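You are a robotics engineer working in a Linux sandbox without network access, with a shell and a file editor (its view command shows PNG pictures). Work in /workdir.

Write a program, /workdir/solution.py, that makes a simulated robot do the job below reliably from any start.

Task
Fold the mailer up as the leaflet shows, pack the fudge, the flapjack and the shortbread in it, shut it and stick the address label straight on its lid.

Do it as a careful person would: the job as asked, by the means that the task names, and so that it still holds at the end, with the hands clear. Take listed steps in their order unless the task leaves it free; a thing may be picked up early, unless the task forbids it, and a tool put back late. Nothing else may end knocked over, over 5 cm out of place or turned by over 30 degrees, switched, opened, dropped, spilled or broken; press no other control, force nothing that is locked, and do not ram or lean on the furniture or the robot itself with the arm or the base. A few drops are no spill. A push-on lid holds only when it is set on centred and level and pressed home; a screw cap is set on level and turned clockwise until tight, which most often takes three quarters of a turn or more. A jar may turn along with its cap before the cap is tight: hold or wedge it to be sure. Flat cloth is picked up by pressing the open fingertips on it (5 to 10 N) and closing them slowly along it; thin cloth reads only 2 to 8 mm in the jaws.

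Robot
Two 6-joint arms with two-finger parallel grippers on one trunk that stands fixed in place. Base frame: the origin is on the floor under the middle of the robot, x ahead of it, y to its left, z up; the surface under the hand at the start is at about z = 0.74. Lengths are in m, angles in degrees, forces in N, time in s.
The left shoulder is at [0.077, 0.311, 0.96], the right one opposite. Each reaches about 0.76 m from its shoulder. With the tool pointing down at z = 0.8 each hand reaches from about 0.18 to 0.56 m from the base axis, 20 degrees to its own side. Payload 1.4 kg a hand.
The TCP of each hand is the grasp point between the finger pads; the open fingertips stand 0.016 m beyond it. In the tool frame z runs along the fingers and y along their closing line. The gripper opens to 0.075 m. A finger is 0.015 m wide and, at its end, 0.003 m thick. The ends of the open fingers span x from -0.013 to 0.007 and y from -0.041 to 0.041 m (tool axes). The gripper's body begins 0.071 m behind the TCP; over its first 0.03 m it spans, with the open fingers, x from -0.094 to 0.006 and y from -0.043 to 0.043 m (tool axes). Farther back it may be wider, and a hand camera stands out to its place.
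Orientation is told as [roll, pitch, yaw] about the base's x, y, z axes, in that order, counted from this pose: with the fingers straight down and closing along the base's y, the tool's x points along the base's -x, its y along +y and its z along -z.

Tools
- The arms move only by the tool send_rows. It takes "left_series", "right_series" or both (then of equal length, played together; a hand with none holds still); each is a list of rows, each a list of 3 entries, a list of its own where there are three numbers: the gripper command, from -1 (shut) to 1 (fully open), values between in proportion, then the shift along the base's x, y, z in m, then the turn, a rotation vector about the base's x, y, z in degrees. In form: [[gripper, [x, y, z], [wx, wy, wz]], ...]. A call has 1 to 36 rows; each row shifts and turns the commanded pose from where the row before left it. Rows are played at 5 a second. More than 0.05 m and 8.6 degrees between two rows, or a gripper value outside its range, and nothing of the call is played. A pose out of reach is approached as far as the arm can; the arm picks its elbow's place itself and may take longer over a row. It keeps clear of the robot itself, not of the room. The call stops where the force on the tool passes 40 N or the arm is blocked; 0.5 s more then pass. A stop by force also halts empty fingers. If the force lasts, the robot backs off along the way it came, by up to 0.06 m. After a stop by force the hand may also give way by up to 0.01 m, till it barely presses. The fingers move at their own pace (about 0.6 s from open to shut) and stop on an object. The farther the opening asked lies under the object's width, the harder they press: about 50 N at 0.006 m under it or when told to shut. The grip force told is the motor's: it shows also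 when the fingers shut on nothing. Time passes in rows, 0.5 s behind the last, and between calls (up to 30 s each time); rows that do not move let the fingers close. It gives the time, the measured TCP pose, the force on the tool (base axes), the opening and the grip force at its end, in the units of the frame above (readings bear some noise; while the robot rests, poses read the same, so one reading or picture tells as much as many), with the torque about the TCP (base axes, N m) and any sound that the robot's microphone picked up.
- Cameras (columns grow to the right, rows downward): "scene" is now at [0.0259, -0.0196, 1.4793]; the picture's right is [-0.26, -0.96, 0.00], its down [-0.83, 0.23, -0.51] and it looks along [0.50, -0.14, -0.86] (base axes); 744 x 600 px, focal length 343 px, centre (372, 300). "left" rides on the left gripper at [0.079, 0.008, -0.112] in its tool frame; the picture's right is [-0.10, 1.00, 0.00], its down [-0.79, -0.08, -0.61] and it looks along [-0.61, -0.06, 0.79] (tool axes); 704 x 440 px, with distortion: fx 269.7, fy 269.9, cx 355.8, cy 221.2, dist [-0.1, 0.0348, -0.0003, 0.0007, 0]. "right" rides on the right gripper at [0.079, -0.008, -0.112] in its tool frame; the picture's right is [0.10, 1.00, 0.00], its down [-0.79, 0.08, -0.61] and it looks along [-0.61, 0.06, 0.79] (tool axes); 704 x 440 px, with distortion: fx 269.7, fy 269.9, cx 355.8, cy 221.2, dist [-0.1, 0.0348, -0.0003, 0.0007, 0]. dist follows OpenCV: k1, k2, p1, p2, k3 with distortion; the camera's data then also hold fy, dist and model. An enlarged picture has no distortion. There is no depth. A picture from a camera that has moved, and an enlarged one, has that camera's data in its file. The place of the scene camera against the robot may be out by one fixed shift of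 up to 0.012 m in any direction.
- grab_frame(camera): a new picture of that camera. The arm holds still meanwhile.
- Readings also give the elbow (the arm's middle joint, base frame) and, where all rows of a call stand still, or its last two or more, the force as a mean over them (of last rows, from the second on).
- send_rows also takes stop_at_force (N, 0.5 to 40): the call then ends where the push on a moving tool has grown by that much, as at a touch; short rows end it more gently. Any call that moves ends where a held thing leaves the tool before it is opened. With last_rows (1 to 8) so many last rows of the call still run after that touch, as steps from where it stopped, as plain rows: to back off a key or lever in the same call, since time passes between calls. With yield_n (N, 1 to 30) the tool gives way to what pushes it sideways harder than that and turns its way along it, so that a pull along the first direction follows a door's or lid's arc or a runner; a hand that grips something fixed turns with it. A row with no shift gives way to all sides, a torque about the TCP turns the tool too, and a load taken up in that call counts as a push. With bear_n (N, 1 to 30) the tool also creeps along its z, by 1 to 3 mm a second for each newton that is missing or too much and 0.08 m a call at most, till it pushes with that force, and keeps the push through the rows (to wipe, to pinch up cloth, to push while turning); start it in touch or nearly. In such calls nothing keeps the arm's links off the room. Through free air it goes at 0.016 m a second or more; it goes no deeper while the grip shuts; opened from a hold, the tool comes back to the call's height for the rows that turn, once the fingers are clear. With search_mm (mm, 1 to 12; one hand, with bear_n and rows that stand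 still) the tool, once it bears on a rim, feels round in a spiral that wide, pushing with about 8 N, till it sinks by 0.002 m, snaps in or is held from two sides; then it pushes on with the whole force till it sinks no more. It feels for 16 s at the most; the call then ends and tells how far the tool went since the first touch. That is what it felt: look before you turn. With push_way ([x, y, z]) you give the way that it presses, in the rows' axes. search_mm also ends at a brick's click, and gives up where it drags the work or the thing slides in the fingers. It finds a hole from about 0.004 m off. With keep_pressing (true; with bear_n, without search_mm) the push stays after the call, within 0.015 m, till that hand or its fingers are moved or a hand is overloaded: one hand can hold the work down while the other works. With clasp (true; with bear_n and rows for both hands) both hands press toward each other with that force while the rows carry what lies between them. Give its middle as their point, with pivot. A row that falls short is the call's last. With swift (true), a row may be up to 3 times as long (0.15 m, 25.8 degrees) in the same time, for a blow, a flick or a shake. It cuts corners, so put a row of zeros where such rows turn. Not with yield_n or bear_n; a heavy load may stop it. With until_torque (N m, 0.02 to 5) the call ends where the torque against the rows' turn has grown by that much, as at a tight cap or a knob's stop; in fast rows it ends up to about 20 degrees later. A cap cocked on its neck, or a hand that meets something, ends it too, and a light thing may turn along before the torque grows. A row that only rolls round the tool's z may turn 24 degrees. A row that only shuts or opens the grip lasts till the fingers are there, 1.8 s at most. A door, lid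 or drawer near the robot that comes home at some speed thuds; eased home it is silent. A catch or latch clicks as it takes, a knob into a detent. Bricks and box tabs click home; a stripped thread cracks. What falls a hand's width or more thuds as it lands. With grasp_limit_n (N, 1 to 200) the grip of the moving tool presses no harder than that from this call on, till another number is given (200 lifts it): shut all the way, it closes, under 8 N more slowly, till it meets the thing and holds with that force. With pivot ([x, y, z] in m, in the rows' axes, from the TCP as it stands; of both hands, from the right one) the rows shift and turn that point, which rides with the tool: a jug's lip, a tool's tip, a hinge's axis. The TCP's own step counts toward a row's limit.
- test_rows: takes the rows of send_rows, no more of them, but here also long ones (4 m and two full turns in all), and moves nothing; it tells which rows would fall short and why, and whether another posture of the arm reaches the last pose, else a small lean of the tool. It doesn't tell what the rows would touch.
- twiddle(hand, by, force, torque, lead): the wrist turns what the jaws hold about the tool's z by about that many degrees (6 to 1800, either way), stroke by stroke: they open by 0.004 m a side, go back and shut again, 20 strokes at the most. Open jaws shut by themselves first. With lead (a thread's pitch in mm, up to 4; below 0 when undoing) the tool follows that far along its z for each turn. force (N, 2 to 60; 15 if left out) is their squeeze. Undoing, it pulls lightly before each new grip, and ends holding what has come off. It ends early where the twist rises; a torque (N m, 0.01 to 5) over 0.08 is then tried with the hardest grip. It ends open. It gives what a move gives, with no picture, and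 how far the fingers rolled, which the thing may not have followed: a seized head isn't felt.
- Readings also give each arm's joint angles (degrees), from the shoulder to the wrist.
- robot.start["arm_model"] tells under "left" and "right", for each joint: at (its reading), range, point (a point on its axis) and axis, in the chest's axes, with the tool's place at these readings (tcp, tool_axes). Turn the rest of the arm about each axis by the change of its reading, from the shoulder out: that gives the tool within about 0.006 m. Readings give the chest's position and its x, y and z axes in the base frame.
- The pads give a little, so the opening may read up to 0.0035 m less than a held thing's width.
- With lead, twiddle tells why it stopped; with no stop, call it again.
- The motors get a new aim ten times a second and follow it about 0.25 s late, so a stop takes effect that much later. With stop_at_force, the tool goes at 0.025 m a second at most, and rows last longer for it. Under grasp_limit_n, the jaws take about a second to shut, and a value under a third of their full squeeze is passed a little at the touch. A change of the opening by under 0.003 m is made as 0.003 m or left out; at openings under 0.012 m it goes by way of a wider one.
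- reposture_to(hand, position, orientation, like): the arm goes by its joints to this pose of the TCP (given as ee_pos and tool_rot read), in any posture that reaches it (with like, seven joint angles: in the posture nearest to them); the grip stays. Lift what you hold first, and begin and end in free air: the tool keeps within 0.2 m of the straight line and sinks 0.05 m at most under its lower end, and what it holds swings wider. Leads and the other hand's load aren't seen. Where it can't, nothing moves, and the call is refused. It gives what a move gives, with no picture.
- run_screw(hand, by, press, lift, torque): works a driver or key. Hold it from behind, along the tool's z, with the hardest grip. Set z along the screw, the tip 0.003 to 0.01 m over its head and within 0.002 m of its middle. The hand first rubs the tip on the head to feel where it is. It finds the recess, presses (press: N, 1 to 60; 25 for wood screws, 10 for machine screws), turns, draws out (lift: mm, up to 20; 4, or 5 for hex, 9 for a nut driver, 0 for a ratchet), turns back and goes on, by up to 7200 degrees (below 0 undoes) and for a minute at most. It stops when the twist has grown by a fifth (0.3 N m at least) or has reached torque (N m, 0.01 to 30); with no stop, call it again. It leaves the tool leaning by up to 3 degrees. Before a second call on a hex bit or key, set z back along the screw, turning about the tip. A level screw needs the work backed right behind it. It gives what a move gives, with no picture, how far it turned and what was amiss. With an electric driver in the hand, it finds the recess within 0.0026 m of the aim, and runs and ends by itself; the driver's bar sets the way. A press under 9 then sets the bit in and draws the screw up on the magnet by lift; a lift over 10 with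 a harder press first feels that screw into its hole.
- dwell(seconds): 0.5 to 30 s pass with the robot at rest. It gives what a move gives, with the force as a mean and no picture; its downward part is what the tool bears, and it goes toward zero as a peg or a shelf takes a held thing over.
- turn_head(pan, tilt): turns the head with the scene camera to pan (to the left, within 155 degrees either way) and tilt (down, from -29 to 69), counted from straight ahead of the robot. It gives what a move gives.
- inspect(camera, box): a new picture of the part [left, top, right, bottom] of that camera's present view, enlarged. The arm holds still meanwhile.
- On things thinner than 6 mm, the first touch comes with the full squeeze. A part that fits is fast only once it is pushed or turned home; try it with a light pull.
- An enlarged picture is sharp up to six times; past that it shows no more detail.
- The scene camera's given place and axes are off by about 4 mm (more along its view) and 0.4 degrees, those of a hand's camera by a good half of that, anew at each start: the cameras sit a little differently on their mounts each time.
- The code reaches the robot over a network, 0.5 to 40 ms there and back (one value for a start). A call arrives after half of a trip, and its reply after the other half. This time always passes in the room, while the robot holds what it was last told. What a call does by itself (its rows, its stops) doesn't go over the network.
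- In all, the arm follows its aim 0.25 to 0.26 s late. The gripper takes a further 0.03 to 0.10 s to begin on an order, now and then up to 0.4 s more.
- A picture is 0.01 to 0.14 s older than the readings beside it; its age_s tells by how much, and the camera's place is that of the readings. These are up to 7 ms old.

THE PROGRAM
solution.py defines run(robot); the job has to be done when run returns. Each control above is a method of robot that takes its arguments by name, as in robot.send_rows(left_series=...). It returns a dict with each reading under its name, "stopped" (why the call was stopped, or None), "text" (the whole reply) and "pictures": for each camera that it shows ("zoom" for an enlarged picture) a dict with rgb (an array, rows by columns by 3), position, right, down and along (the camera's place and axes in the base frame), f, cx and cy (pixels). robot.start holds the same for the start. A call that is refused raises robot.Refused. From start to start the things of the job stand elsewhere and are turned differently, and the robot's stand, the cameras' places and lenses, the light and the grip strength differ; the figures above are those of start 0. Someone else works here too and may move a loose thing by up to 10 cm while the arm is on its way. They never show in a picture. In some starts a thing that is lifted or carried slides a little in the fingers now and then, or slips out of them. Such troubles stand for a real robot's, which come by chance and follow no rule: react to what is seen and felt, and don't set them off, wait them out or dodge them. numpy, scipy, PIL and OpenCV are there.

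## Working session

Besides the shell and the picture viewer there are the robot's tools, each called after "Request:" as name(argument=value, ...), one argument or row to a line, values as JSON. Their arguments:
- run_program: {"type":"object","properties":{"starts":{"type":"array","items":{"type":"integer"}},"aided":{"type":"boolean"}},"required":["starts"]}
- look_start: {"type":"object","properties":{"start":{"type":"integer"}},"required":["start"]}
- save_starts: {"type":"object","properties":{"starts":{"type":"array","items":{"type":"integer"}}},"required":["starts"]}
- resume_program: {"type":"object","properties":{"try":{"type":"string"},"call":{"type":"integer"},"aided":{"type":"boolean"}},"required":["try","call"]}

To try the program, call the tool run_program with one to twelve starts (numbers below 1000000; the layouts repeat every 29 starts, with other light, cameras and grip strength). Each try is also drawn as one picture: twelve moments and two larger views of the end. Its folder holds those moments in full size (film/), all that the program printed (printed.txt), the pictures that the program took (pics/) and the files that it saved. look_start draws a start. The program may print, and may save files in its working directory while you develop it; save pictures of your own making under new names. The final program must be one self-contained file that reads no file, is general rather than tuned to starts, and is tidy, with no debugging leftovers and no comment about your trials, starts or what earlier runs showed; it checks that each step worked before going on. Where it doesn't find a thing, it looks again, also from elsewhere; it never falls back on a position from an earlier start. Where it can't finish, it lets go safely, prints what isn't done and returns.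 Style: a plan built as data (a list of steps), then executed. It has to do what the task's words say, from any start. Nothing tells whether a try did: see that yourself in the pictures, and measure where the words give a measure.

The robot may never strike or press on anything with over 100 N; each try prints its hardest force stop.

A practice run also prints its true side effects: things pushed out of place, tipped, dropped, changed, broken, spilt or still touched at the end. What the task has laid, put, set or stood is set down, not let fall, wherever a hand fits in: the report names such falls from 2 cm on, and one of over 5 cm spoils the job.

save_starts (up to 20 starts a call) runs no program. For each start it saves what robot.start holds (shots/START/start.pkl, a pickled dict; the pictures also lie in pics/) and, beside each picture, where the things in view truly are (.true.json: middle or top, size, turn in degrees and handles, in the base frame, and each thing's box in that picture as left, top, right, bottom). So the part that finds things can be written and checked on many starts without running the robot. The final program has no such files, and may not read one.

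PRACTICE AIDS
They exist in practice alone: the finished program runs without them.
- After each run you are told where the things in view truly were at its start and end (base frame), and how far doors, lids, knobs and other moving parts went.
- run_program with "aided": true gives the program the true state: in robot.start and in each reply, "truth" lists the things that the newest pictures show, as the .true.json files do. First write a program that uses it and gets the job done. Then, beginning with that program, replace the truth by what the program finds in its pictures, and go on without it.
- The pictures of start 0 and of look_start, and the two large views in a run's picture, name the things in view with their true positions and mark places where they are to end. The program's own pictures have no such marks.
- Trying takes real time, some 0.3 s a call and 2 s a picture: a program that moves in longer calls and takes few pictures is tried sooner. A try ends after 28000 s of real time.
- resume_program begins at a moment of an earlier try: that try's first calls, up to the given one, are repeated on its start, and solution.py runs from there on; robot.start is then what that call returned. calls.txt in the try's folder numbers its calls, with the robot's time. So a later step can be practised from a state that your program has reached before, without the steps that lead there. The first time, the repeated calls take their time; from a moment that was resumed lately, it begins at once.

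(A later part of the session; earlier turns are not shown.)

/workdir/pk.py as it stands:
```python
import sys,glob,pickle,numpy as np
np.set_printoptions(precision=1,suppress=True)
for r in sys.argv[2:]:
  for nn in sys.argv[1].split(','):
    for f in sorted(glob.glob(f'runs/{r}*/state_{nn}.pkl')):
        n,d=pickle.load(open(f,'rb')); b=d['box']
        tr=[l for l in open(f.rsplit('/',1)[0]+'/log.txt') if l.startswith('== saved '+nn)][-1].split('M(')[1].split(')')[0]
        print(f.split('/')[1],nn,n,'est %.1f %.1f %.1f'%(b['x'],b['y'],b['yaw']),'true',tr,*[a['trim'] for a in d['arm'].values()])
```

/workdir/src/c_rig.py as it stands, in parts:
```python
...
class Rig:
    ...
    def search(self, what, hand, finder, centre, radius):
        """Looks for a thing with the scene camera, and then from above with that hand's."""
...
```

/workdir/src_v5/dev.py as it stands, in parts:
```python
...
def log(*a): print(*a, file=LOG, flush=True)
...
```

```bash
cd /workdir && ./lz 099_start15 '/saved 01/,/saved 02/' 200 | head -30; ./lt 099_start15 | head -120
```

```text
== saved 01 at call 109 162s M(365 -133 1|-68) front=28
111 165s grip_front:1065 r [-0.6 2.1 3.6] F[0 0 2] w74.9/0 M(365 -133 1|-68) front=28
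112 STOP stopped in row 14 (right hand): the force on the tool passed its limit
112 169s grip_front:1066 r [0. 0. 0.] F[ 0 1 -2] w2.1/57 stops so far: 1, the hardest at 40 N M(377 -126 2|-67 t2) back=2
!! step 2 draw the mailer near [('draw_in', 1048), ('grip_front', 1066), ('move', 1787), ('move', 677)] Trouble('the arm was stopped: stopped in row 14 (right hand): the force on the tool passed its l
 fit (402.0 -132.3|-57.0) front=42 q0.66 bearL~2.2
 fit (402.6 -132.1|-57.0) front=6 q0.58 front~3.7 bearL~2.2
 fit (402.1 -132.3|-57.0) front=42 q0.66 bearL~2.1
 fit (402.0 -132.3|-57.0) front=42 q0.66 bearL~2.2
 fit (402.0 -132.3|-57.0) front=42 q0.66 bearL~2.2
 fit (402.0 -132.3|-57.0) front=43 q0.66 bearL~2.2
122 184s grip_front:1065 r [0.1 0.3 2.3] F[4 7 0] w74.9/0 stops so far: 1, the hardest at 40 N M(393 -139 0|-58) front=43
123 188s grip_front:1066 r [-0.9 -0. 5.9] F[ 0 -3 2] w2.1/57 stops so far: 1, the hardest at 40 N M(392 -138 0|-58) 
124 189s grip_front:1071 r [-0.4 0.8 0.6] F[1 3 0] w2.1/57 stops so far: 1, the hardest at 40 N M(391 -137 1|-58) 
125 192s slide:1104 r [1.8 8. 4.9] F[1 1 2] w2.1/57 stops so far: 1, the hardest at 40 N M(364 -98 3|-91 t2) front=85 back=2
126 195s release_front:1079 r [-0.5 -0.4 -0.3] F[ 0 2 -2] w68.6/0 stops so far: 1, the hardest at 40 N M(371 -102 1|-91) front=47
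127 196s release_front:1080 r [ 1.3 -0.5 -1.3] F[-1 0 -4] w68.6/0 stops so far: 1, the hardest at 40 N M(371 -102 1|-91) front=47
== saved 02 at call 128 198s M(371 -102 1|-91) front=47
== saved 18 at call 376 650s  flap=52 
 fit (441.9 -28.2|-91.9) lid=69 flap=67 q0.62 
 fit (441.8 -28.2|-91.9) lid=69 flap=67 q0.62 
 fit (444.0 -28.8|-92.2) lid=37 flap=77 q0.73 flap~4.6
 fit (444.0 -28.8|-92.1) lid=37 flap=73 q0.72 flap~4.3
378 654s pin_mailer:1517 l [1.2 0.6 2.2] F[0 0 -2] w0.0/44  lid=39 flap=52 
382 659s pin_mailer:1519 l [-2.1 1.2 0.3] F[0 1 14] w0.0/44  lid=39 flap=52
383 660s tuck_flap:1566 r [-0.6 0.6 3.8] F[3 -4 1] w59.8/0  flap=52 lid=38 
385 662s tuck_flap:1568 r [0.5 -1.7 1.2] F[1 -2 3] w59.8/0  flap=66 lid=40 
386 664s tuck_flap:1570 r [0.6 0.8 -6.9] F[-2 3 2] w59.8/0  flap=67 lid=48 
387 666s tuck_flap:1570 r [1.5 -2.7 -6.1] F[-3 1 4] w60.2/0  flap=72 lid=57 
388 667s tuck_flap:1570 r [1.6 -5.2 -3.9] F[-1 -2 3] w60.2/2  flap=84 lid=59 
389 668s tuck_flap:1570 r [1.7 -8.2 -1.1] F[-1 -4 3] w60.2/2  flap=90 lid=59 
 bracketed 56 93 ff [0 3.3 -2.8]
390 669s tuck_flap:1581 r [1.9 -7.4 -2 ] F[-1 -6 3] w60.2/2  flap=97 lid=60 
 bracketed 55 100 ff [0 4.3 -2.8]
391 670s tuck_flap:1581 r [2 -5.6 -2.6] F[0 -8 2] w60.5/3  flap=100 lid=60 
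 bracketed 54 103 ff [-0 5.3 -2.8]
392 671s tuck_flap:1581 r [3.2 -4 -2.1] F[-5 2 2] w60.5/2  flap=100 lid=60 
 bracketed 53 105 ff [0 6.3 -2.8]
393 672s tuck_flap:1581 r [8.8 11.3 -2 ] F[-1 -3 2] w60.2/2  flap=102 lid=60 
 bracketed 41 122 ff [0 7.3 -2.8]
394 673s tuck_flap:1581 r [9.1 8.4 -4.9] F[-1 -1 3] w60.2/1  flap=97 lid=64 
 bracketed 52 121 ff [-0 4.6 -3.8]
395 674s tuck_flap:1581 r [8.6 6.8 -6.1] F[-2 1 3] w60.5/4  flap=95 lid=68 
 bracketed 60 119 ff [0 2.7 -4.8]
396 676s tuck_flap:1581 r [7.5 4.4 -7.4] F[-1 3 5] w60.5/3  flap=90 lid=74 
 bracketed 68 116 ff [0 0.8 -4.8]
397 677s tuck_flap:1585 r [7.2 1.3 -7.1] F[6 -6 3] w68.3/2  flap=70 lid=77 
398 678s tuck_flap:1585 r [7.1 3.9 -7.4] F[2 -1 3] w74.9/0  flap=58 lid=81 
399 679s tuck_flap:1585 r [7.4 5.2 -6.9] F[-1 1 5] w74.9/0  flap=55 lid=86 
400 681s unpin_mailer:1526 l [-1.6 -0.2 -5 ] F[0 -4 -2] w0.0/44  flap=53 lid=86 
401 682s tuck_flap:1587 r [7.9 6.6 4.7] F[3 -3 13] w74.9/0  flap=47 lid=87 
402 wait 10  flap=43 lid=87 
403 694s tuck_flap:1590 r [5.9 2 -9.4] F[-1 -2 -1] w74.9/0  flap=46 lid=70 
404 697s park:748 l [2 2.9 -0 ] F[1 8 4] w0.0/44 r [-0.2 0.3 -4 ][-0.2 0.2 -0.3] F[-1 0 -1] w0.0/44  flap=46 
 fit (456.1 -29.9|-85.4) lid=90 flap=75 q0.55 
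 fit (455.9 -29.9|-85.4) lid=84 flap=75 q0.59 lid~1.8 flap~1.8
 fit (455.9 -29.7|-85.3) lid=73 flap=52 q0.67 flap~2.6
 fit (455.7 -29.8|-85.3) lid=73 flap=54 q0.67 flap~2.4
 fit (449.0 -28.4|-85.5) lid=34 flap=66 q0.46 flap~3.8
 fit (448.9 -29.0|-85.1) lid=34 flap=52 q0.45 flap~3.5
!! step 19 tuck in the flap and shut the lid [('tuck_flap', 1593)] Trouble('the lid has not stayed shut')
406 698s park:748 l [1.8 2.1 0.2] F[1 3 1] w0.0/44  flap=46 
407 699s park:748 r [0.1 0.2 -2.8] F[0 0 -1] w0.0/44  flap=46 
 fit (456.0 -29.8|-85.2) lid=73 flap=52 q0.66 
 fit (456.0 -29.7|-85.1) lid=73 flap=47 q0.66 flap~4.5
 fit (455.9 -29.7|-85.0) lid=73 flap=48 q0.66 flap~4.0
 fit (448.9 -27.8|-85.3) lid=34 flap=71 q0.46 flap~5.0
 fit (448.8 -28.2|-85.3) lid=34 flap=52 q0.44 flap~5.2
410 702s pin_mailer:1517 l [0.7 -0.1 4.2] F[-2 -4 1] w0.0/43  lid=70 flap=46 
412 706s pin_mailer:1519 l [-1.1 1.6 -0.2] F[1 0 16] w0.0/44  lid=70 flap=46 
413 710s lift_lid:1534 r [-0.5 -0.1 -3.6] F[-1 0 6] w0.0/43  flap=46 lid=70 
414 712s lift_lid:1535 r [0.4 -4.6 -11.2] F[0 4 6] w0.0/44  flap=46 lid=70
415 715s lift_lid:1536 r [-1.7 0.5 2.9] F[-1 -1 -3] w0.0/44  flap=41 lid=38 
416 wait 4  flap=40 lid=38 
417 723s lift_lid:1538 r [-0.5 -0.5 -1 ] F[1 2 -6] w0.0/44  lid=38 flap=46 
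418 727s park:748 r [-2.4 -0.5 -0.5] F[-2 -4 -2] w0.0/44  lid=38 flap=46
 fit (457.0 -29.8|-85.4) lid=64 flap=51 q0.60 flap~5.5
 fit (456.9 -29.6|-85.3) lid=64 flap=55 q0.60 flap~5.4
 fit (456.8 -29.2|-84.9) lid=36 flap=57 q0.76 
 fit (456.7 -29.2|-85.0) lid=37 flap=52 q0.75 
420 730s tuck_flap:1566 r [-0.8 1.2 1.8] F[-3 5 3] w59.5/0  flap=46 lid=38 
422 732s tuck_flap:1568 r [-0 -1.2 -1.7] F[-2 4 2] w59.5/1  flap=54 lid=39 
423 734s tuck_flap:1570 r [2.3 -3.4 -6.9] F[-1 3 1] w59.5/0  flap=63 lid=49 
424 736s tuck_flap:1570 r [3.2 -5.8 -5.8] F[-1 2 2] w59.8/0  flap=68 lid=58 
425 737s tuck_flap:1570 r [4.1 -6.3 -4.6] F[-1 1 2] w59.8/0  flap=78 lid=62 
426 738s tuck_flap:1570 r [4.2 -8.8 -2.2] F[-1 -2 2] w59.8/1  flap=84 lid=62 
 bracketed 57 93 ff [-0 3.3 -2.8]
427 739s tuck_flap:1581 r [4.4 -9.5 -2 ] F[1 -6 1] w59.8/2  flap=87 lid=63 
 bracketed 56 97 ff [-0 4.3 -2.8]
428 740s tuck_flap:1581 r [4.5 -6.1 -3.2] F[0 -7 2] w59.8/2  flap=94 lid=63 
 bracketed 55 103 ff [-0 5.3 -2.8]
429 741s tuck_flap:1581 r [4.5 -4.6 -3.3] F[0 -7 0] w59.8/2  flap=97 lid=63 
 bracketed 55 105 ff [0 6.3 -2.8]
430 742s tuck_flap:1581 r [10.1 6.2 -1.9] F[-1 0 2] w59.8/1  flap=92 lid=63 
 bracketed 46 118 ff [0 7.3 -2.8]
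431 743s tuck_flap:1581 r [8.7 3.4 -6.9] F[-3 8 0] w59.8/2  flap=88 lid=70 
 bracketed 57 116 ff [-0 4.6 -3.8]
432 744s tuck_flap:1581 r [9 1.4 -7.6] F[2 -2 2] w59.8/1  flap=84 lid=73 
 bracketed 65 113 ff [-0 2.9 -3.8]
433 746s tuck_flap:1585 r [7.3 -1.1 -8.4] F[0 2 1] w68.3/1  flap=63 lid=79 
434 747s tuck_flap:1585 r [6.5 1.1 -7.3] F[1 -1 2] w74.9/0  flap=58 lid=81 
435 748s tuck_flap:1585 r [6.7 2.2 -6.6] F[1 -1 5] w74.9/0  flap=54 lid=86 
436 750s unpin_mailer:1526 l [-1.8 -0.3 -6.6] F[0 0 -3] w0.0/44  flap=53 lid=86 
437 751s tuck_flap:1587 r [7.4 3.7 5.4] F[1 -1 13] w74.9/0  flap=47 lid=87 
438 wait 10  flap=45 lid=87 
439 763s tuck_flap:1590 r [3.4 -0.7 -6.5] F[0 -1 -4] w74.9/0  flap=46 lid=71 
440 766s park:748 l [1.5 2.3 1.4] F[1 5 1] w0.0/44 r [-2 2 -0.9][0.1 0.2 -0.1] F[-1 5 0] w0.0/44  flap=46 
 fit (467.2 -28.8|-79.5) lid=88 flap=74 q0.49 
 fit (467.1 -28.7|-79.5) lid=85 flap=83 q0.54 lid~1.7 flap~3.4
 fit (467.0 -28.7|-79.3) lid=73 flap=50 q0.66 flap~2.7
 fit (466.9 -28.7|-79.3) lid=73 flap=53 q0.65 flap~2.5
 fit (460.1 -29.5|-79.3) lid=34 flap=66 q0.44 flap~4.0
 fit (460.0 -29.5|-79.3) lid=34 flap=52 q0.41 flap~3.9
!! step 19 tuck in the flap and shut the lid [('tuck_flap', 1593)] Trouble('the lid has not stayed shut')
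442 767s park:748 l [2 2.3 1.3] F[1 2 0] w0.0/43  flap=46 
443 768s park:748 r [-1.9 2.5 -1.2] F[0 1 0] w0.0/44  flap=46 
 fit (467.0 -28.9|-79.2) lid=73 flap=50 q0.67 
 fit (467.0 -28.9|-79.2) lid=73 flap=47 q0.67 flap~4.2
 fit (467.0 -28.8|-79.2) lid=73 flap=48 q0.66 flap~4.0
 fit (460.0 -29.6|-79.2) lid=34 flap=66 q0.44 flap~7.7
 fit (460.0 -29.6|-79.3) lid=34 flap=52 q0.42 flap~6.1
446 771s pin_mailer:1517 l [-1 -1 3] F[-5 -7 1] w0.0/44  lid=71 flap=46 
450 776s pin_mailer:1519 l [0.1 1.3 -0.2] F[-1 0 15] w0.0/44  lid=71 flap=46 
451 781s lift_lid:1534 r [0.7 -2 -3.6] F[0 1 6] w0.0/44  flap=46 lid=71 
452 782s lift_lid:1535 r [-0.6 -1.1 -2 ] F[-1 -1 0] w0.0/44  flap=46 lid=71
453 786s lift_lid:1536 r [-2.5 0.6 3.4] F[0 0 -2] w0.0/44  flap=40 lid=38 
454 wait 4  flap=40 lid=38 
455 793s lift_lid:1538 r [0.2 -0.3 -2.6] F[-1 1 -7] w0.0/43  lid=38 flap=46 
456 798s park:748 r [-2.3 0.6 -0.5] F[-3 -6 -4] w0.0/43  lid=38 flap=46
 fit (468.2 -29.2|-79.4) lid=67 flap=55 q0.58 flap~4.8
 fit (468.2 -28.8|-79.3) lid=67 flap=51 q0.63 flap~3.2
 fit (468.6 -28.6|-79.8) lid=37 flap=51 q0.73 
 fit (468.6 -28.5|-79.7) lid=37 flap=50 q0.73 
458 800s tuck_flap:1566 r [-0.1 1.2 2.2] F[0 -3 0] w60.5/0  flap=46 lid=38 
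460 803s tuck_flap:1568 r [-0.4 -0.6 -2.4] F[-1 3 1] w60.5/0  flap=50 lid=38 
461 804s tuck_flap:1570 r [1.4 -3.8 -7.6] F[-1 3 1] w60.5/0  flap=63 lid=49 
462 806s tuck_flap:1570 r [1.4 -5.7 -6.1] F[2 -8 1] w60.5/1  flap=68 lid=58 
463 808s tuck_flap:1570 r [3.4 -7.6 -5.3] F[-1 0 2] w60.5/1  flap=75 lid=63 
```

```bash
cd /workdir && cat > lc <<'EOF'
#!/usr/bin/env python3
"""lc RUN...: tuck_flap as (lid/flap) pairs"""
import sys,glob,re
for a in sys.argv[1:]:
  for r in sorted(glob.glob(f'/workdir/runs/{a}*')):
    o=[]
    for l in open(r+'/log.txt',errors='ignore'):
        if ' tuck_flap:' in l:
            g=lambda k:(re.search(r' %s=(-?\d+)'%k,l) or [0,'?'])[1]
            m=re.search(r'M\((\d+) \S+ \S+\|(-?\d+)',l)
            o.append(f"{g('lid')}/{g('flap')}"); y=m and m[2]
        elif 'bracketed' in l:
            w=re.findall(r'-?[\d.]+',l); o.append(f"[{w[0]}/{w[1]} {w[3]},{w[4][1:] if w[4][0]=='-' else '-'+w[4]}]")
        elif '!! step 19' in l: o.append(f'y{y} FAIL\n     ')
        elif 'saved 19' in l: o.append(f'y{y} OK')
    if o: print(r.split('/')[-1],' '.join(o))
EOF
chmod +x lc; ./lc 079 082 087 093 099
```

```text
079_start5 36/49 36/53 44/65 52/74 54/82 54/91 55/101 58/111 61/112 64/112 64/105 64/104 84/96 91/88 91/88 y-92 OK
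079_start6 38/53 37/61 43/67 50/78 53/91 53/98 53/106 56/115 60/116 63/116 63/106 64/105 80/98 91/88 91/88 y-89 OK
082_start2 32/53 32/53 41/70 48/81 51/93 51/102 52/112 58/112 64/112 67/112 67/105 68/104 84/95 91/88 91/88 y-92 OK
082_start4 34/51 34/51 40/68 48/79 50/92 50/98 50/104 52/115 54/117 57/117 58/108 61/96 79/68 85/59 69/58 y-88 FAIL
      69/58 69/58 69/58 68/58 71/58 73/58 74/58 82/58 86/58 86/56 81/57 81/57 86/57 86/54 70/54 y-85 FAIL
      70/54 70/54 70/54 70/54 72/55 74/55 76/55 86/55 87/54 88/49 87/50 86/55 86/55 86/55 71/54 y-85 FAIL
     
082_start8 32/52 31/55 40/72 49/80 53/91 55/98 55/105 56/120 56/123 57/124 56/115 58/106 59/103 59/103 44/70 y-89 OK
087_start7 36/53 36/56 43/70 50/79 52/89 52/99 [49/100 3.3,2.8] 52/106 [48/107 4.3,2.8] 58/110 [55/110 3.7,3.8] 62/110 [60/110 3.4,3.8] 67/110 [64/111 2.9,3.8] 67/105 68/104 85/94 91/88 91/88 y-91 OK
087_start9 34/53 33/54 40/72 46/82 48/93 49/102 [46/104 3.3,2.8] 49/109 [44/110 4.3,2.8] 54/113 [51/114 3.,3.8] 59/113 [56/114 1.8,4.8] 65/112 [62/114 0.6,5.8] 70/110 [68/111 -0.5,6.8] 70/102 70/102 78/99 91/88 91/88 y-91 OK
093_start12 36/53 35/56 42/69 49/79 50/91 50/100 [47/100 3.3,2.8] 50/107 [45/107 4.3,2.8] 51/115 [49/114 3.8,3.8] 55/116 [52/116 2.6,4.8] 61/116 [58/115 1.,5.8] 66/114 [63/113 -0.4,6.8] 66/104 66/104 81/97 91/88 91/88 y-90 OK
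093_start13 34/52 34/53 40/69 46/80 47/92 48/100 [46/104 3.3,2.8] 48/106 [45/109 4.3,2.8] 50/113 [49/115 3.2,3.8] 54/113 [54/115 1.8,4.8] 61/112 [60/114 0.4,5.8] 69/108 [68/110 -0.8,6.8] 68/103 68/103 80/98 91/88 91/88 y-90 OK
093_start14 33/52 33/53 42/70 48/82 50/93 51/102 [48/103 3.3,2.8] 52/110 [46/110 4.3,2.8] 56/112 [52/112 3.1,3.8] 62/112 [58/113 2.3,4.8] 67/114 [63/114 1.2,5.8] 72/112 [68/111 0.,6.8] 71/102 71/102 77/100 91/88 91/88 y-89 OK
093_start4 31/54 31/59 40/73 48/82 50/95 50/103 [47/104 3.3,2.8] 50/109 [46/109 4.3,2.8] 57/111 [55/112 3.2,3.8] 62/111 [60/112 2.4,3.8] 67/111 [65/112 1.5,3.8] 66/105 67/104 85/94 91/88 91/88 y-90 OK
099_start15 38/52 40/66 48/67 57/72 59/84 59/90 [56/93 3.3,2.8] 60/97 [55/100 4.3,2.8] 60/100 [54/103 5.3,2.8] 60/100 [53/105 6.3,2.8] 60/102 [41/122 7.3,2.8] 64/97 [52/121 4.6,3.8] 68/95 [60/119 2.7,4.8] 74/90 [68/116 0.8,4.8] 77/70 81/58 86/55 87/47 70/46 y-86 FAIL
      38/46 39/54 49/63 58/68 62/78 62/84 [57/93 3.3,2.8] 63/87 [56/97 4.3,2.8] 63/94 [55/103 5.3,2.8] 63/97 [55/105 6.3,2.8] 63/92 [46/118 7.3,2.8] 70/88 [57/116 4.6,3.8] 73/84 [65/113 2.9,3.8] 79/63 81/58 86/54 87/47 71/46 y-80 FAIL
      38/46 38/50 49/63 58/68 63/75 63/82 [58/90 3.3,2.8] 64/89 [57/97 4.3,2.8] 64/92 [57/101 5.3,2.8] 64/97 [55/105 6.3,2.8] 64/97 [54/106 7.3,2.8] 64/97 [52/109 8.,2.8] 68/94 [57/108 6.9,3.5] 73/89 [63/106 6.8,3.5] 80/64 82/58 86/54 87/48 71/46 y-79 FAIL
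     
099_start17 33/54 33/54 38/71 44/82 46/96 46/103 [42/110 3.3,2.8] 54/108 [50/114 2.2,3.8] 59/108 [57/114 0.9,4.8] 65/107 [62/113 -0.2,5.8] 70/105 [68/111 -1.,6.8] 70/102 70/102 80/98 91/88 91/88 y-89 OK
099_start18 34/53 34/53 40/69 47/80 47/92 48/100 [46/103 3.3,2.8] 48/106 [44/109 4.3,2.8] 51/112 [49/114 3.4,3.8] 56/113 [55/114 2.2,4.8] 61/112 [61/113 1.,5.8] 67/110 [66/111 0.,6.8] 67/104 67/104 76/100 91/88 91/88 y-89 OK
```

```bash
cd /workdir && python3 pk.py 00,10,16,17,18 099_start15 099_start17 099_start18; grep -a "^cal" runs/099_start15/log.txt; ./lz 099_start15 '/saved 16/,/saved 18/' 170 | cut -c1-170; ls runs/099_start15/pics | tail -12 | tr '\n' ' '
```

```text
099_start15 00 31 est 344.6 -133.9 -66.8 true 335 -140 0|-68 t0 [0. 0. 0. 0. 0. 0.] [0. 0. 0. 0. 0. 0.]
099_start15 10 247 est 380.5 0.7 -89.6 true 371 -4 1|-90 t1 [0. 0. 0. 0. 0. 0.] [0. 0. 0. 0. 0. 0.]
099_start15 16 342 est 445.6 -23.8 -90.0 true 433 -30 0|-91 t0 [0. 0. 0. 0. 0. 0.] [0. 0. 0. 0. 0. 0.]
099_start15 17 352 est 439.5 -22.2 -89.3 true 439 -30 0|-91 t0 [0. 0. 0. 0. 0. 0.] [0. 0. 0. 0. 0. 0.]
099_start15 18 376 est 444.4 -28.3 -91.3 true 437 -37 0|-94 t0 [-0.2  0.3  0.2 -0.2  0.2 -0.2] [-0.1 -0.2  0.7 -0.6 -0.1  0. ]
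099_start17 00 31 est 341.9 42.7 -103.9 true 357 38 0|-105 t0 [0. 0. 0. 0. 0. 0.] [0. 0. 0. 0. 0. 0.]
099_start17 10 217 est 382.2 72.3 -89.3 true 396 68 1|-90 t0 [0. 0. 0. 0. 0. 0.] [0. 0. 0. 0. 0. 0.]
099_start17 16 312 est 446.0 -22.6 -90.0 true 456 -28 0|-91 t0 [0. 0. 0. 0. 0. 0.] [0. 0. 0. 0. 0. 0.]
099_start17 17 321 est 440.0 -21.3 -89.6 true 461 -27 0|-91 t0 [0. 0. 0. 0. 0. 0.] [0. 0. 0. 0. 0. 0.]
099_start17 18 345 est 452.5 -23.9 -88.5 true 470 -31 0|-89 t0 [-0.2  0.5 -0.4  0.2  0.1  0. ] [ 0.   0.7 -0.2 -0.2 -0.2 -0.1]
099_start18 00 31 est 353.5 -36.0 -86.3 true 356 -34 0|-85 t0 [0. 0. 0. 0. 0. 0.] [0. 0. 0. 0. 0. 0.]
099_start18 10 220 est 382.8 2.4 -89.4 true 381 7 1|-89 t0 [0. 0. 0. 0. 0. 0.] [0. 0. 0. 0. 0. 0.]
099_start18 16 313 est 445.5 -23.7 -90.0 true 443 -18 0|-89 t0 [0. 0. 0. 0. 0. 0.] [0. 0. 0. 0. 0. 0.]
099_start18 17 322 est 439.5 -21.3 -89.5 true 448 -17 0|-89 t0 [0. 0. 0. 0. 0. 0.] [0. 0. 0. 0. 0. 0.]
099_start18 18 347 est 446.2 -21.9 -89.8 true 449 -19 0|-89 t0 [-0.2 -0.1  0.5 -0.3  0.2 -0.3] [-0.   0.3 -0.1  0.  -0.2 -0.3]
cal (array([ 1.6, -0.1,  0.3,  0.2,  0.4, -1.9]), array([ 1.4, -2. , -0.8, -0.2,  0.2,  0. ])) (array([ 1.1, -0.6,  0.4, -3.6,  0.2, -1. ]), array([-0.1,  0.7, -3.4, -0.1,  0.1, -0. ])) [ 6.2 -3.2 -7.  -0.3  0.3  1.2] (344.6 -133.9|-66.8) 
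== saved 16 at call 342 583s M(433 -30 0|-91) fud(54 7 10|2) fla(-55 11 10|-5) sho(-0 6 10|1) 
 fit (439.5 -22.2|-89.3) lid=-2 q0.72 
344 586s fold_flap:1447 r [ 0.6 -0.4 2.2] F[ 5 -12 -7] w50.0/0 stops so far: 1, the hardest at 40 N M(433 -30 0|-91) fud(54 7 10|2) fla(-55 11 10|-5) sho(-0 6 10|1) 
347 590s fold_flap:1449 r [-0.5 1. -1.4] F[1 2 1] w2.1/57 stops so far: 1, the hardest at 40 N M(441 -30 1|-90) fud(55 4 9|2) fla(-54 9 9|-5) sho(1 4 9|0) flap=8 lid=7 
348 594s fold_flap:1451 r [ 0.7 -4.6 3.3] F[-1 -2 5] w2.1/57 stops so far: 1, the hardest at 40 N M(440 -31 1|-90) fud(54 6 10|2) fla(-55 9 10|-5) sho(1 5 10|1) flap=89 
349 wait 6 M(441 -31 1|-90) fud(54 5 9|2) fla(-55 8 9|-5) sho(1 4 9|1) flap=89 
350 603s fold_flap:1453 r [-0.3 -1.2 -3.4] F[-2 1 0] w24.1/0 stops so far: 1, the hardest at 40 N M(439 -30 0|-91) fud(54 5 10|2) fla(-55 9 10|-5) sho(1 4 10|1) flap=52 
351 604s fold_flap:1455 r [-0.7 0.1 0.1] F[-1 2 -1] w24.1/0 stops so far: 1, the hardest at 40 N M(439 -30 0|-91) fud(54 5 10|2) fla(-55 9 10|-5) sho(1 4 10|1) flap=52 li
== saved 17 at call 352 607s M(439 -30 0|-91) fud(54 5 10|2) fla(-55 9 10|-5) sho(1 4 10|1) 
 fit (445.4 -22.0|-89.7) lid=2 flap=50 q0.72 
354 610s tuck_wings:1491 l [-1.6 1. 4.3] F[-1 0 2] w44.1/0 r [0.2 0.6 4.9] F[ 1 -4 1] w44.1/0 stops so far: 1, the hardest at 40 N M(439 -30 0|-91) fud(54 5 10|2) fla(-55
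356 614s tuck_wings:1493 l [1.2 0.4 0.9] F[0 0 0] w2.1/57 r [ 0. 0.8 -1.7] F[0 0 1] w2.1/57 stops so far: 1, the hardest at 40 N M(439 -30 1|-91) fud(55 4 9|2) fla(-54 8 
357 619s tuck_wings:1495 l [ 2.4 -1.2 2.4] F[-4 -2 0] w2.1/57 r [ 2.8 0.3 -2.1] F[ 3 -1 0] w2.1/57 stops so far: 1, the hardest at 40 N M(437 -36 1|-90) fud(55 5 9|3) fla
358 622s tuck_wings:1496 l [1.9 1.4 6. ] F[-2 0 4] w2.1/58 r [-0.5 1.3 3.1] F[1 0 0] w2.1/57 stops so far: 1, the hardest at 40 N M(440 -35 3|-92 t1) fud(55 5 11|3 t1) fl
359 623s leave_wing:1468 r [ 1. -0.4 1.2] F[ 1 -1 4] w12.9/0 stops so far: 1, the hardest at 40 N M(439 -36 1|-92) fud(55 5 11|2) fla(-54 8 10|-5) sho(1 4 10|1) 
360 624s leave_wing:1469 r [ 0.8 -0.3 -3.8] F[-1 2 -3] w12.9/0 stops so far: 1, the hardest at 40 N M(438 -36 1|-93) fud(55 6 10|3) fla(-55 8 9|-4) sho(1 4 10|1) 
361 626s leave_wing:1470 r [ 0.9 -1.1 -3.2] F[-2 -5 -2] w12.9/0 stops so far: 1, the hardest at 40 N M(438 -36 1|-93) fud(55 5 10|3) fla(-55 8 9|-5) sho(1 3 9|1) lid=30 f
 fit (444.4 -28.3|-91.3) lid=32 flap=44 q0.78 
363 630s tuck_wings:1501 r [-1.5 -2.2 0.3] F[ 7 -13 -4] w30.1/0 stops so far: 1, the hardest at 40 N M(437 -36 1|-93) fud(55 5 9|2) fla(-54 8 9|-5) sho(2 3 9|1) flap=47 l
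367 634s tuck_wings:1503 r [0.4 0.4 3.8] F[-5 6 8] w30.1/0 stops so far: 1, the hardest at 40 N M(437 -36 0|-93) fud(55 4 10|2) fla(-54 8 10|-5) sho(2 3 10|1) flap=54 lid
368 636s leave_wing:1468 l [ 0. -0.1 0.4] F[0 0 1] w12.9/0 stops so far: 1, the hardest at 40 N M(437 -37 0|-94) fud(55 6 10|3) fla(-55 8 10|-5) sho(1 4 10|1) flap=54 lid
369 637s leave_wing:1469 l [-1.4 -0.6 -2.1] F[-2 2 -9] w12.9/0 stops so far: 1, the hardest at 40 N M(437 -37 0|-94) fud(55 6 10|3) fla(-55 8 10|-5) sho(1 4 10|1) flap=55
370 639s leave_wing:1470 l [ 1.2 -0.2 -0.5] F[ 0 -4 -2] w12.9/0 stops so far: 1, the hardest at 40 N M(437 -37 0|-94) fud(55 6 10|3) fla(-55 8 10|-5) sho(1 4 10|1) flap=5
371 640s tuck_wings:1506 r [ 0.3 -2.8 -0.5] F[-2 4 6] w30.1/1 stops so far: 1, the hardest at 40 N M(437 -37 0|-94) fud(55 6 10|3) fla(-55 8 10|-5) sho(1 4 10|1) flap=63 
372 642s tuck_wings:1506 r [ 0.4 -5. -4.1] F[-3 1 4] w30.1/0 stops so far: 1, the hardest at 40 N M(437 -37 0|-94) fud(55 6 10|3) fla(-55 8 10|-5) sho(1 4 10|1) flap=63 l
373 643s tuck_wings:1506 r [-1.3 -3.8 -3.7] F[-1 0 5] w30.1/1 stops so far: 1, the hardest at 40 N M(437 -37 0|-94) fud(55 6 10|3) fla(-55 8 10|-4) sho(1 4 10|1) flap=63 
374 644s insist:720 r [-0.6 -3.3 -2.5] F[-1 2 2] w30.1/0 stops so far: 1, the hardest at 40 N M(437 -37 0|-94) fud(55 6 10|3) fla(-55 8 10|-4) sho(1 4 10|1) flap=58 lid=5
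375 wait 3 M(437 -37 0|-94) fud(55 6 10|3) fla(-55 8 10|-4) sho(1 4 10|1) flap=58 lid=51 
376 650s tuck_wings:1509 r [-0. 2.4 -3.3] F[-3 10 4] w30.1/0 stops so far: 1, the hardest at 40 N M(437 -37 0|-94) fud(55 6 10|3) fla(-55 8 10|-4) sho(1 4 10|1) flap=52 
== saved 18 at call 376 650s M(437 -37 0|-94) fud(55 6 10|3) fla(-55 8 10|-4) sho(1 4 10|1) flap=52 
489_zoom.json 489_zoom.png 492_zoom.json 492_zoom.png 493_zoom.json 493_zoom.png 506_zoom.json 506_zoom.png 530_zoom.json 530_zoom.png 533_zoom.json 533_zoom.png 
```

```bash
cd /workdir && for r in 099_start17 099_start18 093_start14 087_start7; do ./lt $r | grep -a "tuck_flap" | head -7; done; grep -a "tuck_flap" runs/099_start15/log.txt | head -9 | cut -c1-75; ls runs/099_start15/film
```

```text
351 599s tuck_flap:1566 r [-0.3 -2.9 -7.4] F[-1 2 1] w59.9/0  flap=54 lid=33 
353 601s tuck_flap:1568 r [-0.3 0.8 0.5] F[-2 1 1] w59.9/0  flap=54 lid=33 
354 603s tuck_flap:1570 r [-0.6 3.5 -0.9] F[-1 3 2] w59.9/0  flap=71 lid=38 
355 605s tuck_flap:1570 r [0 3.8 3.1] F[-1 1 4] w60.3/1  flap=82 lid=44 
356 606s tuck_flap:1570 r [1.2 4.4 1.9] F[3 -8 2] w60.3/1  flap=96 lid=46 
357 607s tuck_flap:1570 r [1.2 3 4.8] F[0 -3 3] w60.3/1  flap=103 lid=46 
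358 608s tuck_flap:1581 r [1.1 1.9 -0.1] F[-2 1 3] w60.3/2  flap=108 lid=54 
352 606s tuck_flap:1566 r [0.6 2.1 -1.4] F[-5 9 3] w59.8/0  flap=53 lid=34 
356 610s tuck_flap:1568 r [0.6 -0.4 1.8] F[-3 5 2] w59.8/0  flap=53 lid=34 
357 612s tuck_flap:1570 r [0.9 -0.3 -0.6] F[-2 4 2] w59.8/0  flap=69 lid=40 
358 614s tuck_flap:1570 r [2 -1.1 0.9] F[-1 1 2] w59.9/0  flap=80 lid=47 
359 615s tuck_flap:1570 r [3.2 -0.7 4.1] F[-1 0 4] w59.9/1  flap=92 lid=47 
360 616s tuck_flap:1570 r [4 -2.4 4.7] F[5 -10 2] w60.0/1  flap=100 lid=48 
361 617s tuck_flap:1581 r [3.9 -0.9 4.4] F[-6 5 4] w60.0/1  flap=106 lid=48 
318 549s tuck_flap:1567 r [1.9 0.7 1.1] F[-4 6 2] w60.1/0  flap=52 lid=33 
320 551s tuck_flap:1569 r [1.6 0.2 0.8] F[-4 10 4] w60.1/0  flap=53 lid=33 
321 553s tuck_flap:1571 r [1.2 -0.6 -1.2] F[-1 2 2] w60.1/0  flap=70 lid=42 
322 555s tuck_flap:1571 r [1.8 -0.2 1.3] F[-1 2 4] w60.4/1  flap=82 lid=48 
323 556s tuck_flap:1571 r [3 -0.9 2.9] F[0 -1 4] w60.4/1  flap=93 lid=50 
324 557s tuck_flap:1571 r [3.5 -2.1 3.3] F[-1 -3 3] w60.4/1  flap=102 lid=51 
325 558s tuck_flap:1582 r [3.4 0.1 2.3] F[-2 -1 3] w60.4/1  flap=110 lid=52 
327 566s tuck_flap:1520 r [0.8 -0.2 -0.7] F[-6 12 3] w59.8/0  flap=53 lid=36 
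328 567s tuck_flap:1522 r [0.6 -0.3 -0.6] F[-3 4 2] w59.8/0  flap=56 lid=36 
329 569s tuck_flap:1524 r [1.1 0.2 -2.7] F[-2 2 1] w59.8/0  flap=70 lid=43 
330 570s tuck_flap:1524 r [1.5 -1.6 -1.7] F[1 -4 3] w59.8/0  flap=79 lid=50 
331 572s tuck_flap:1524 r [2.4 -3.4 1.9] F[-1 0 4] w60.1/1  flap=89 lid=52 
332 573s tuck_flap:1524 r [2.5 -3.9 3.6] F[0 -2 4] w60.1/2  flap=99 lid=52 
333 574s tuck_flap:1535 r [2.7 -2.2 2.5] F[-4 0 3] w60.1/2  flap=106 lid=52 
383 660s tuck_flap:1566 r [-0.6  0.6  3.8][ 0.5  0.3 -0.1] F[ 3 -4  1] w59.
385 662s tuck_flap:1568 r [ 0.5 -1.7  1.2][-0.3  0.1 -0.1] F[ 1 -2  3] w59.
386 664s tuck_flap:1570 r [ 0.6  0.8 -6.9][-0.5 -0.  -0.2] F[-2  3  2] w59.
387 666s tuck_flap:1570 r [ 1.5 -2.7 -6.1][-1.1 -0.2 -0.1] F[-3  1  4] w60.
388 667s tuck_flap:1570 r [ 1.6 -5.2 -3.9][-1.7 -0.2 -0.4] F[-1 -2  3] w60.
389 668s tuck_flap:1570 r [ 1.7 -8.2 -1.1][-1.9 -0.1  0. ] F[-1 -4  3] w60.
390 669s tuck_flap:1581 r [ 1.9 -7.4 -2. ][-1.4 -0.3  0. ] F[-1 -6  3] w60.
391 670s tuck_flap:1581 r [ 2.  -5.6 -2.6][-1.4 -0.5 -0.2] F[ 0 -8  2] w60.
392 671s tuck_flap:1581 r [ 3.2 -4.  -2.1][-1.1 -0.5 -0.2] F[-5  2  2] w60.
00_0s.png
01_27s.png
02_58s.png
03_93s.png
04_137s.png
05_218s.png
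06_316s.png
07_469s.png
08_527s.png
09_603s.png
10_741s.png
11_839s.png
```

```bash
cd /workdir && cat lr; ./lr 099_start15; ./lz 099_start15 '/saved 00/,/saved 01/' 120 | grep -a "fit\|hover\|nudge\|raise_front" | awk '{printf "%s\n",$0}' | cut -c1-100 | tail -32
```

```text
#!/bin/bash
# lr RUN: the raise_front strokes
for d in /workdir/runs/$1*; do /workdir/lf $(basename $d) 'fit|find_|park|withdraw|^cal|stand_aside|hover' | sed -E 's/tip_front://; s/\]\[[^]]*\] F/] F/' | awk '/saved 01/{print;exit} !/w7[345]\.[0-9]\/0/||/nudge/' | cut -c1-90; done
/workdir/runs/099_start15
== saved 00 at call 31 29s M(335 -140 0|-68) 
34 34s nudge:972 r [1.6 2.3 2.6] F[1 0 3] w74.9/0 M(335 -140 0|-68) 
35 37s nudge:973 r [-0.5 -3 4.5] F[0 -6 3] w74.9/0 M(376 -129 1|-67) 
36 38s nudge:974 r [-0.5 0.2 -1.8] F[0 0 -3] w74.9/0 M(376 -129 1|-67) 
46 51s 1011 r [0 -4.7 -1.5] F[0 -2 16] w61.6/11 M(373 -130 1|-67) 
47 53s 1014 r [-0.6 -9.8 0.6] F[0 -4 18] w61.2/11 M(373 -130 0|-67) front=16
48 56s 1014 r [-0.7 -10.2 1.5] F[0 -4 17] w61.2/10 M(373 -130 0|-67) front=21
49 58s 1014 r [-0.5 -10.3 2.6] F[-1 -3 16] w61.2/10 M(373 -130 0|-67) front=27
50 60s 1014 r [-0.6 -9.9 4.2] F[0 -1 16] w61.2/10 M(373 -130 0|-67) front=34
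51 61s 1014 r [-0.6 -9.2 5.6] F[0 -1 16] w61.2/10 M(373 -130 0|-67) front=42
57 70s 1011 r [0.4 -2 -1.1] F[1 -3 17] w63.3/16 M(372 -131 1|-67) front=10
58 73s 1014 r [0.1 -5.2 3.9] F[1 -1 15] w63.3/15 M(372 -131 0|-67) front=50
64 82s 1011 r [0.5 -3.1 -0.8] F[0 0 19] w62.6/12 M(372 -131 1|-67) front=12
65 85s 1014 r [-0 -5.3 4.1] F[0 -6 18] w62.6/11 M(372 -131 0|-67) front=52
71 95s 1011 r [0.9 -4 -1 ] F[-1 -3 18] w62.6/15 M(370 -131 1|-68) front=13
72 97s 1014 r [0.3 -5.1 4.1] F[0 0 14] w62.6/15 M(370 -131 0|-68) front=53
73 100s 1021 r [0.2 1.7 -1.9] F[1 2 -1] w72.8/0 M(370 -131 1|-68) front=25
75 102s 1004 r [-0.1 2.1 2.8] F[-1 1 2] w72.8/0 M(370 -131 1|-68) front=25
77 105s 1006 r [0.3 -2 -1 ] F[0 -1 19] w72.8/0 M(370 -131 1|-68 t1) front=14
78 107s 1011 r [0.4 -4.9 -0.9] F[0 -3 19] w62.6/13 M(369 -132 1|-68 t1) front=12
79 110s 1014 r [-0.1 -5.2 4.3] F[-1 0 15] w62.6/13 M(369 -132 1|-68) front=52
80 112s 1021 r [-1.5 2.2 -2.7] F[1 0 0] w72.8/0 M(369 -132 1|-68) front=23
82 114s 1004 r [-1.1 2 2.4] F[0 1 1] w72.8/0 M(369 -132 1|-68) front=23
84 117s 1006 r [-0.5 -2 -0.9] F[0 -1 19] w72.8/0 M(369 -132 2|-68 t1) front=14
85 119s 1011 r [-1 -4.2 -0.8] F[0 -3 20] w62.3/12 M(368 -132 1|-68 t1) front=13
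86 122s 1014 r [-1 -4.8 4.6] F[-1 0 15] w62.3/11 M(368 -132 1|-68) front=53
92 131s 1011 r [0.2 -4.4 -0.9] F[0 -3 20] w61.9/14 M(367 -132 1|-68) front=17
93 134s 1014 r [-0.2 -4.5 3.7] F[0 0 15] w61.6/13 M(367 -132 1|-68) front=57
99 144s 1011 r [0.9 -6.2 -0.9] F[1 -1 19] w62.3/16 M(366 -132 3|-68 t2) front=13
100 146s 1014 r [0.3 -4.9 4.6] F[0 -2 16] w62.3/15 M(366 -132 1|-68) front=51
106 156s 1011 r [-0.1 -4.3 -1 ] F[-1 0 18] w61.9/14 M(365 -133 1|-68) front=17
107 158s 1014 r [-0.5 -4.4 3.6] F[0 1 16] w61.6/14 M(365 -133 1|-68) front=57
== saved 01 at call 109 162s M(365 -133 1|-68) front=28
 fit (380.7 -123.7|-66.2) front=27 q0.60 
 fit (379.7 -124.3|-66.2) front=26 q0.58 
 fit (379.8 -124.0|-66.3) front=19 q0.57 
 fit (379.8 -124.1|-66.3) front=22 q0.58 
 fit (379.7 -124.3|-66.2) front=26 q0.58 
 fit (379.5 -124.5|-66.1) front=29 q0.58 
 fit (378.5 -124.7|-66.4) front=30 q0.61 
 fit (379.1 -124.4|-66.5) q0.49 front~2.5
 fit (378.5 -124.5|-66.5) front=28 q0.61 
 fit (378.5 -124.7|-66.4) front=30 q0.61 
 fit (378.4 -124.7|-66.4) front=31 q0.61 
 fit (377.4 -125.3|-66.4) front=29 q0.59 
 fit (378.7 -124.4|-66.6) front=3 q0.50 front~2.7
 fit (377.5 -125.2|-66.4) front=27 q0.59 
 fit (377.4 -125.3|-66.4) front=28 q0.59 
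 fit (377.3 -125.3|-66.3) front=31 q0.59 
 fit (376.8 -125.7|-66.4) front=30 q0.62 
 fit (378.3 -124.9|-66.4) front=9 q0.51 front~2.4
 fit (376.9 -125.5|-66.5) front=28 q0.62 
 fit (376.8 -125.7|-66.4) front=30 q0.62 
 fit (376.8 -125.8|-66.3) front=31 q0.62 
 fit (374.9 -126.2|-66.5) front=34 q0.61 
 fit (375.9 -125.6|-66.7) front=-2 q0.49 front~2.1
 fit (375.0 -125.9|-66.6) front=32 q0.60 
 fit (375.0 -126.2|-66.5) front=34 q0.61 
 fit (374.9 -126.3|-66.4) front=35 q0.61 
 fit (374.0 -126.1|-66.3) front=31 q0.60 
 fit (376.0 -124.8|-66.5) front=9 q0.49 front~2.6
 fit (374.1 -125.8|-66.4) front=29 q0.60 
 fit (374.0 -126.0|-66.4) front=30 q0.61 
 fit (374.0 -126.1|-66.3) front=31 q0.61 
109 162s raise_front:1031 r [-1. 0.9 -4.1] F[ 1 -1 -3] w74.9/0 M(365 -133 1|-68) front=28
```

```bash
cd /workdir && ./lz 099_start17 '/saved 01/,/saved 02/' 170 | grep -av "^ fit"; ./lz 099_start18 '/saved 02/,/saved 03/' 170 | sed 's/stops so far: 1, the hardest at 40 N//' | head -24
```

```text
== saved 01 at call 70 93s M(393 27 1|-106) front=42
72 96s grip_front:1065 r [-1.8 -0.6 2.1] F[ 0 -1 4] w74.7/0 M(393 27 1|-106) front=42
73 99s grip_front:1066 r [-12.4 1.7 12.1] F[ 2 -3 7] w3.3/7 M(397 34 0|-107) 
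74 100s check_card:728 r [-12.5 1.8 12.2] F[ 2 -3 6] w3.3/6 M(397 34 0|-107) 
75 101s check_card:728 r [-12.5 1.8 12.2] F[ 2 -4 7] w3.3/6 M(397 34 0|-107) 
!! step 2 draw the mailer near [('draw_in', 1048), ('grip_front', 1070), ('check_card', 730)] Trouble('the front wall is not firmly in the jaws')
76 103s release_front:1079 r [-1.9 2.6 -0.1] F[-3 2 -1] w69.6/0 M(403 25 1|-105) front=47
77 105s release_front:1080 r [ 1.2 -2.5 -3.5] F[-1 0 -6] w69.6/0 M(403 25 1|-105) front=47
85 117s grip_front:1065 r [-1.7 2.5 3.2] F[0 0 2] w75.1/0 M(403 25 1|-105) front=47
86 120s grip_front:1066 r [-6.9 -0.9 7.9] F[ 3 -2 4] w3.3/6 M(403 29 0|-106) 
87 121s check_card:728 r [-6.9 -0.9 7.9] F[ 1 -3 4] w3.3/6 M(403 29 0|-106) 
88 122s check_card:728 r [-6.9 -0.9 7.9] F[ 1 -4 5] w3.3/5 M(403 29 0|-106) 
!! step 2 draw the mailer near [('draw_in', 1048), ('grip_front', 1070), ('check_card', 730)] Trouble('the front wall is not firmly in the jaws')
89 125s release_front:1079 r [ 0. 0.5 -2.4] F[-1 2 -1] w68.8/0 M(409 23 1|-104) front=50
90 126s release_front:1080 r [-0.2 0.1 -4.5] F[-3 2 -2] w68.8/0 M(409 23 1|-104) front=50
98 138s grip_front:1065 r [-1.1 0.8 2.6] F[0 2 2] w74.7/0 M(409 23 1|-104) front=50
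99 141s grip_front:1066 r [-5.8 0.9 5.1] F[ 1 -3 2] w2.2/50 M(409 28 1|-104) 
100 142s grip_front:1071 r [-3.5 0.6 1. ] F[-3 2 -1] w2.2/50 M(411 30 1|-105) 
101 144s slide:1104 r [-5.7 6.3 6.2] F[-1 -1 2] w2.2/50 M(389 -1 4|-92 t3) front=85 back=3
== saved 02 at call 101 144s M(389 -1 4|-92 t3) front=85 back=3
== saved 02 at call 78 104s M(379 -62 1|-88) 
79 106s slide:1104 r [-4. 13.5 0.1] F[ 1 0 12] w2.1/56 M(323 -62 1|-89) 
80 109s fold_back:1126 l [-2.3 -0.4 1.1] F[-5 -8 1] w0.0/43 M(323 -62 1|-89) 
81 111s fold_back:1127 l [-1.5 0.6 1.8] F[-1 0 15] w0.0/43 M(323 -62 0|-89) 
82 114s fold_back:1128 r [ 5.6 2.1 -0.7] F[ 4 -9 2] w2.2/56 M(389 -64 62|-86 t89) front=11 
83 115s fold_back:1130 r [ 5.1 4.1 -1. ] F[ 2 -1 15] w2.2/56 M(390 -64 62|-86 t90) front=9 
84 118s fold_back:1133 l [ 1.1 -0.8 -4.7] F[ 1 4 -2] w0.0/44 M(390 -64 62|-86 t90) front=9
85 120s fold_back:1134 r [0.1 5.4 1.5] F[ 1 -3 10] w2.1/56 M(432 -59 43|-88 t140) front=-40 outerR=-2 outerL=-2
86 wait 10 M(432 -59 43|-88 t140) front=-40 outerR=-2 outerL=-2
87 135s fold_back:1137 r [-2.8 7.8 -4.1] F[1 0 3] w2.1/56 M(331 -59 5|-89 t4) front=84 back=63
88 STOP stopped in row 7 (right hand): the force on the tool passed its limit 
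88 137s slide:1104 r [0. 0. 0.] F[0 0 0] w2.1/56  M(381 -53 1|-88) back=64
!! step 3 raise the back wall [('fold_back', 1139), ('slide', 1104), ('move', 1787), ('move', 677)] Trouble('the arm was stopped: stopped in row 7 (right hand): the force
89 139s release_front:1079 r [ 0.4 0.7 -0.5] F[ 0 2 -2] w69.2/0  M(389 -54 0|-88) front=42
90 140s release_front:1080 r [ 1.4 -0.9 -1.8] F[-4 5 -1] w69.2/0  M(389 -54 0|-88) front=42
 fit (348.2 -57.0|-88.5) front=37 bearR=-5 bearL=-7 q0.21 bearL~2.2 bearR~1.9
 fit (343.5 -56.8|-88.9) bearR=-8 bearL=-7 q0.16 front~4.9 bearL~2.4 bearR~2.1
 fit (351.7 -56.7|-88.7) front=21 back=93 bearR=-5 bearL=-5 q0.21 front~1.8 bearL~2.2 bearR~1.9
 fit (351.7 -56.6|-88.9) front=32 back=93 bearR=-5 bearL=-5 q0.21 bearL~2.2 bearR~1.8
 fit (348.3 -57.0|-88.5) front=42 bearR=-5 bearL=-7 q0.20 front~1.8 bearL~2.2 bearR~1.9
 fit (313.1 -58.2|-87.8) front=64 back=53 bearL=-2 q0.13 bearL~9.5 bearR~7.3
 fit (385.0 -55.8|-88.7) front=42 back=65 bearR=-2 bearL=-2 q0.64 bearL~2.1 bearR~1.7
 fit (386.0 -55.7|-88.7) front=3 back=65 q0.56 front~2.8 bearL~2.1 bearR~1.7
 fit (385.1 -55.8|-88.7) front=42 back=65 bearR=-2 bearL=-2 q0.64 bearL~2.1 bearR~1.7
```

```bash
cd /workdir && cat > lr2 <<'EOF'
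#!/usr/bin/env python3
"""lr2 RUN...: raise_front as true front angles (pinch width) per stroke"""
import sys,glob,re
for a in sys.argv[1:]:
  for r in sorted(glob.glob(f'/workdir/runs/{a}*')):
    o=[];base=None
    for l in open(r+'/log.txt',errors='ignore'):
        m=re.search(r'(tip_front):(\d+) (\w).* w([\d.]+)/(\d+)',l)
        g=(re.search(r' front=(-?\d+)',l) or [0,'0'])[1]
        if m:
            base=base or int(m[2]); d=int(m[2])-base
            if d==0: o.append('| '+m[3]+g)
            elif float(m[4])<70 and 'w' not in o[-1] and not o[-1].startswith('>'): o.append(f'{g}w{float(m[4]):.0f}')
            elif float(m[4])<70: o.append('>'+g)
        elif ' nudge' in l and 'N' not in o: o.append('N')
        elif '!! step 1 ' in l: o.append('FAIL')
        elif 'saved 01' in l: o.append('= '+g)
    if o: print(r.split('/')[-1],' '.join(o))
EOF
chmod +x lr2; ./lr2 087 09
```

```text
087_start10 | l0 0w64 >0 | l0 0w61 >0 | l0 0w65 >13 >0 | l0 FAIL | l0 0w61 FAIL | l0 0w63 >0 | l0 0w63 >0 | l0 0w63 >14 >0 | l0 FAIL
087_start11 | r0 FAIL | r0 0w64 >14 >0 | r0 FAIL | r0 0w65 >14 >0 | r0 0w64 >15 >0 | r0 FAIL
087_start12 | l0 0w64 >13 >18 >24 >30 >50 | l21 21w63 >74 | l36 46w43 >99 = 50
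087_start7 | r0 0w66 >14 >19 >25 >32 >52 | r21 21w62 >76 | r37 43w48 >98 = 49
087_start9 | r0 0w69 >13 >18 >24 >31 >51 | r19 19w64 >73 | r34 39w51 >98 = 49
090_start10 N | r0 0w65 >13 >0 | r0 0w65 >0 | r0 0w65 >12 >17 >0 | r2 2w64 >0 | r2 2w66 >15 >20 >26 >33 >44 | r16 16w65 >60 | r27 33w55 >89 = 44
090_start11 N | r0 0w66 >13 >18 >24 >6 | r6 5w65 >3 | r6 6w65 >19 | r8 8w65 >2 | r6 6w66 >20 >25 >31 >38 >49 | r19 16w63 >64 | r29 37w53 >94 = 46
090_start2 | r0 0w66 >14 >19 >25 >32 >40 | r13 13w66 >54 | r20 20w63 >61 | r29 42w49 >86 = 42
091_start10 N
092_start10 N | l0 0w61 >14 >20 >26 >33 >41 | l13 12w64 >53 | l23 18w62 >59 | l28 20w61 >61 | l29 24w60 >85 = 42
092_start11 N | r0 0w65 >15 >20 >26 >33 >45 | r17 14w64 >58 | r26 22w61 >68 | r32 38w52 >89 = 44
092_start2 N | r0 0w45 | r0 0w68 >0 | r0 0w64 >15 >20 >25 >32 >44 | r16 14w64 >59 | r26 15w62 >59 | r28 24w60 >70 = 34
092_start5 | r0 0w66 >14 >19 >25 >32 >45 | r17 14w64 >59 | r24 13w62 >56 | r27 19w62 >64 | r30 21w61 >66 | r32 36w53 >91 = 45
093_start12 | l0 0w66 >13 >18 >24 >31 >51 | l21 21w63 >96 = 49
093_start13 | l0 0w67 >13 >17 >23 >30 >50 | l19 20w63 >72 | l35 35w54 >98 = 49
093_start14 | r0 0w64 >14 >19 >25 >32 >52 | r21 21w62 >76 FAIL = 36
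093_start4 | l0 0w65 >13 >18 >24 >31 >47 | l19 19w63 >68 | l31 27w58 >93 = 46
099_start15 N | r0 0w62 >16 >21 >27 >34 >42 | r12 10w63 >50 | r19 12w63 >52 | r21 13w63 >53 | r25 12w63 >52 | r23 13w62 >53 | r26 17w62 >57 | r28 13w62 >51 | r25 17w62 >57 = 28
099_start16 N | r0 0w65 >13 >17 >23 >30 >49 | r21 17w63 >68 | r31 44w45 >96 = 48
099_start17 N | r0 0w66 >13 >18 >24 >31 >43 | r16 15w64 >59 | r27 26w60 >87 = 42
099_start18 N | r0 0w63 >14 >20 >26 >33 >44 | r16 14w64 >59 | r26 26w60 >87 = 45
```

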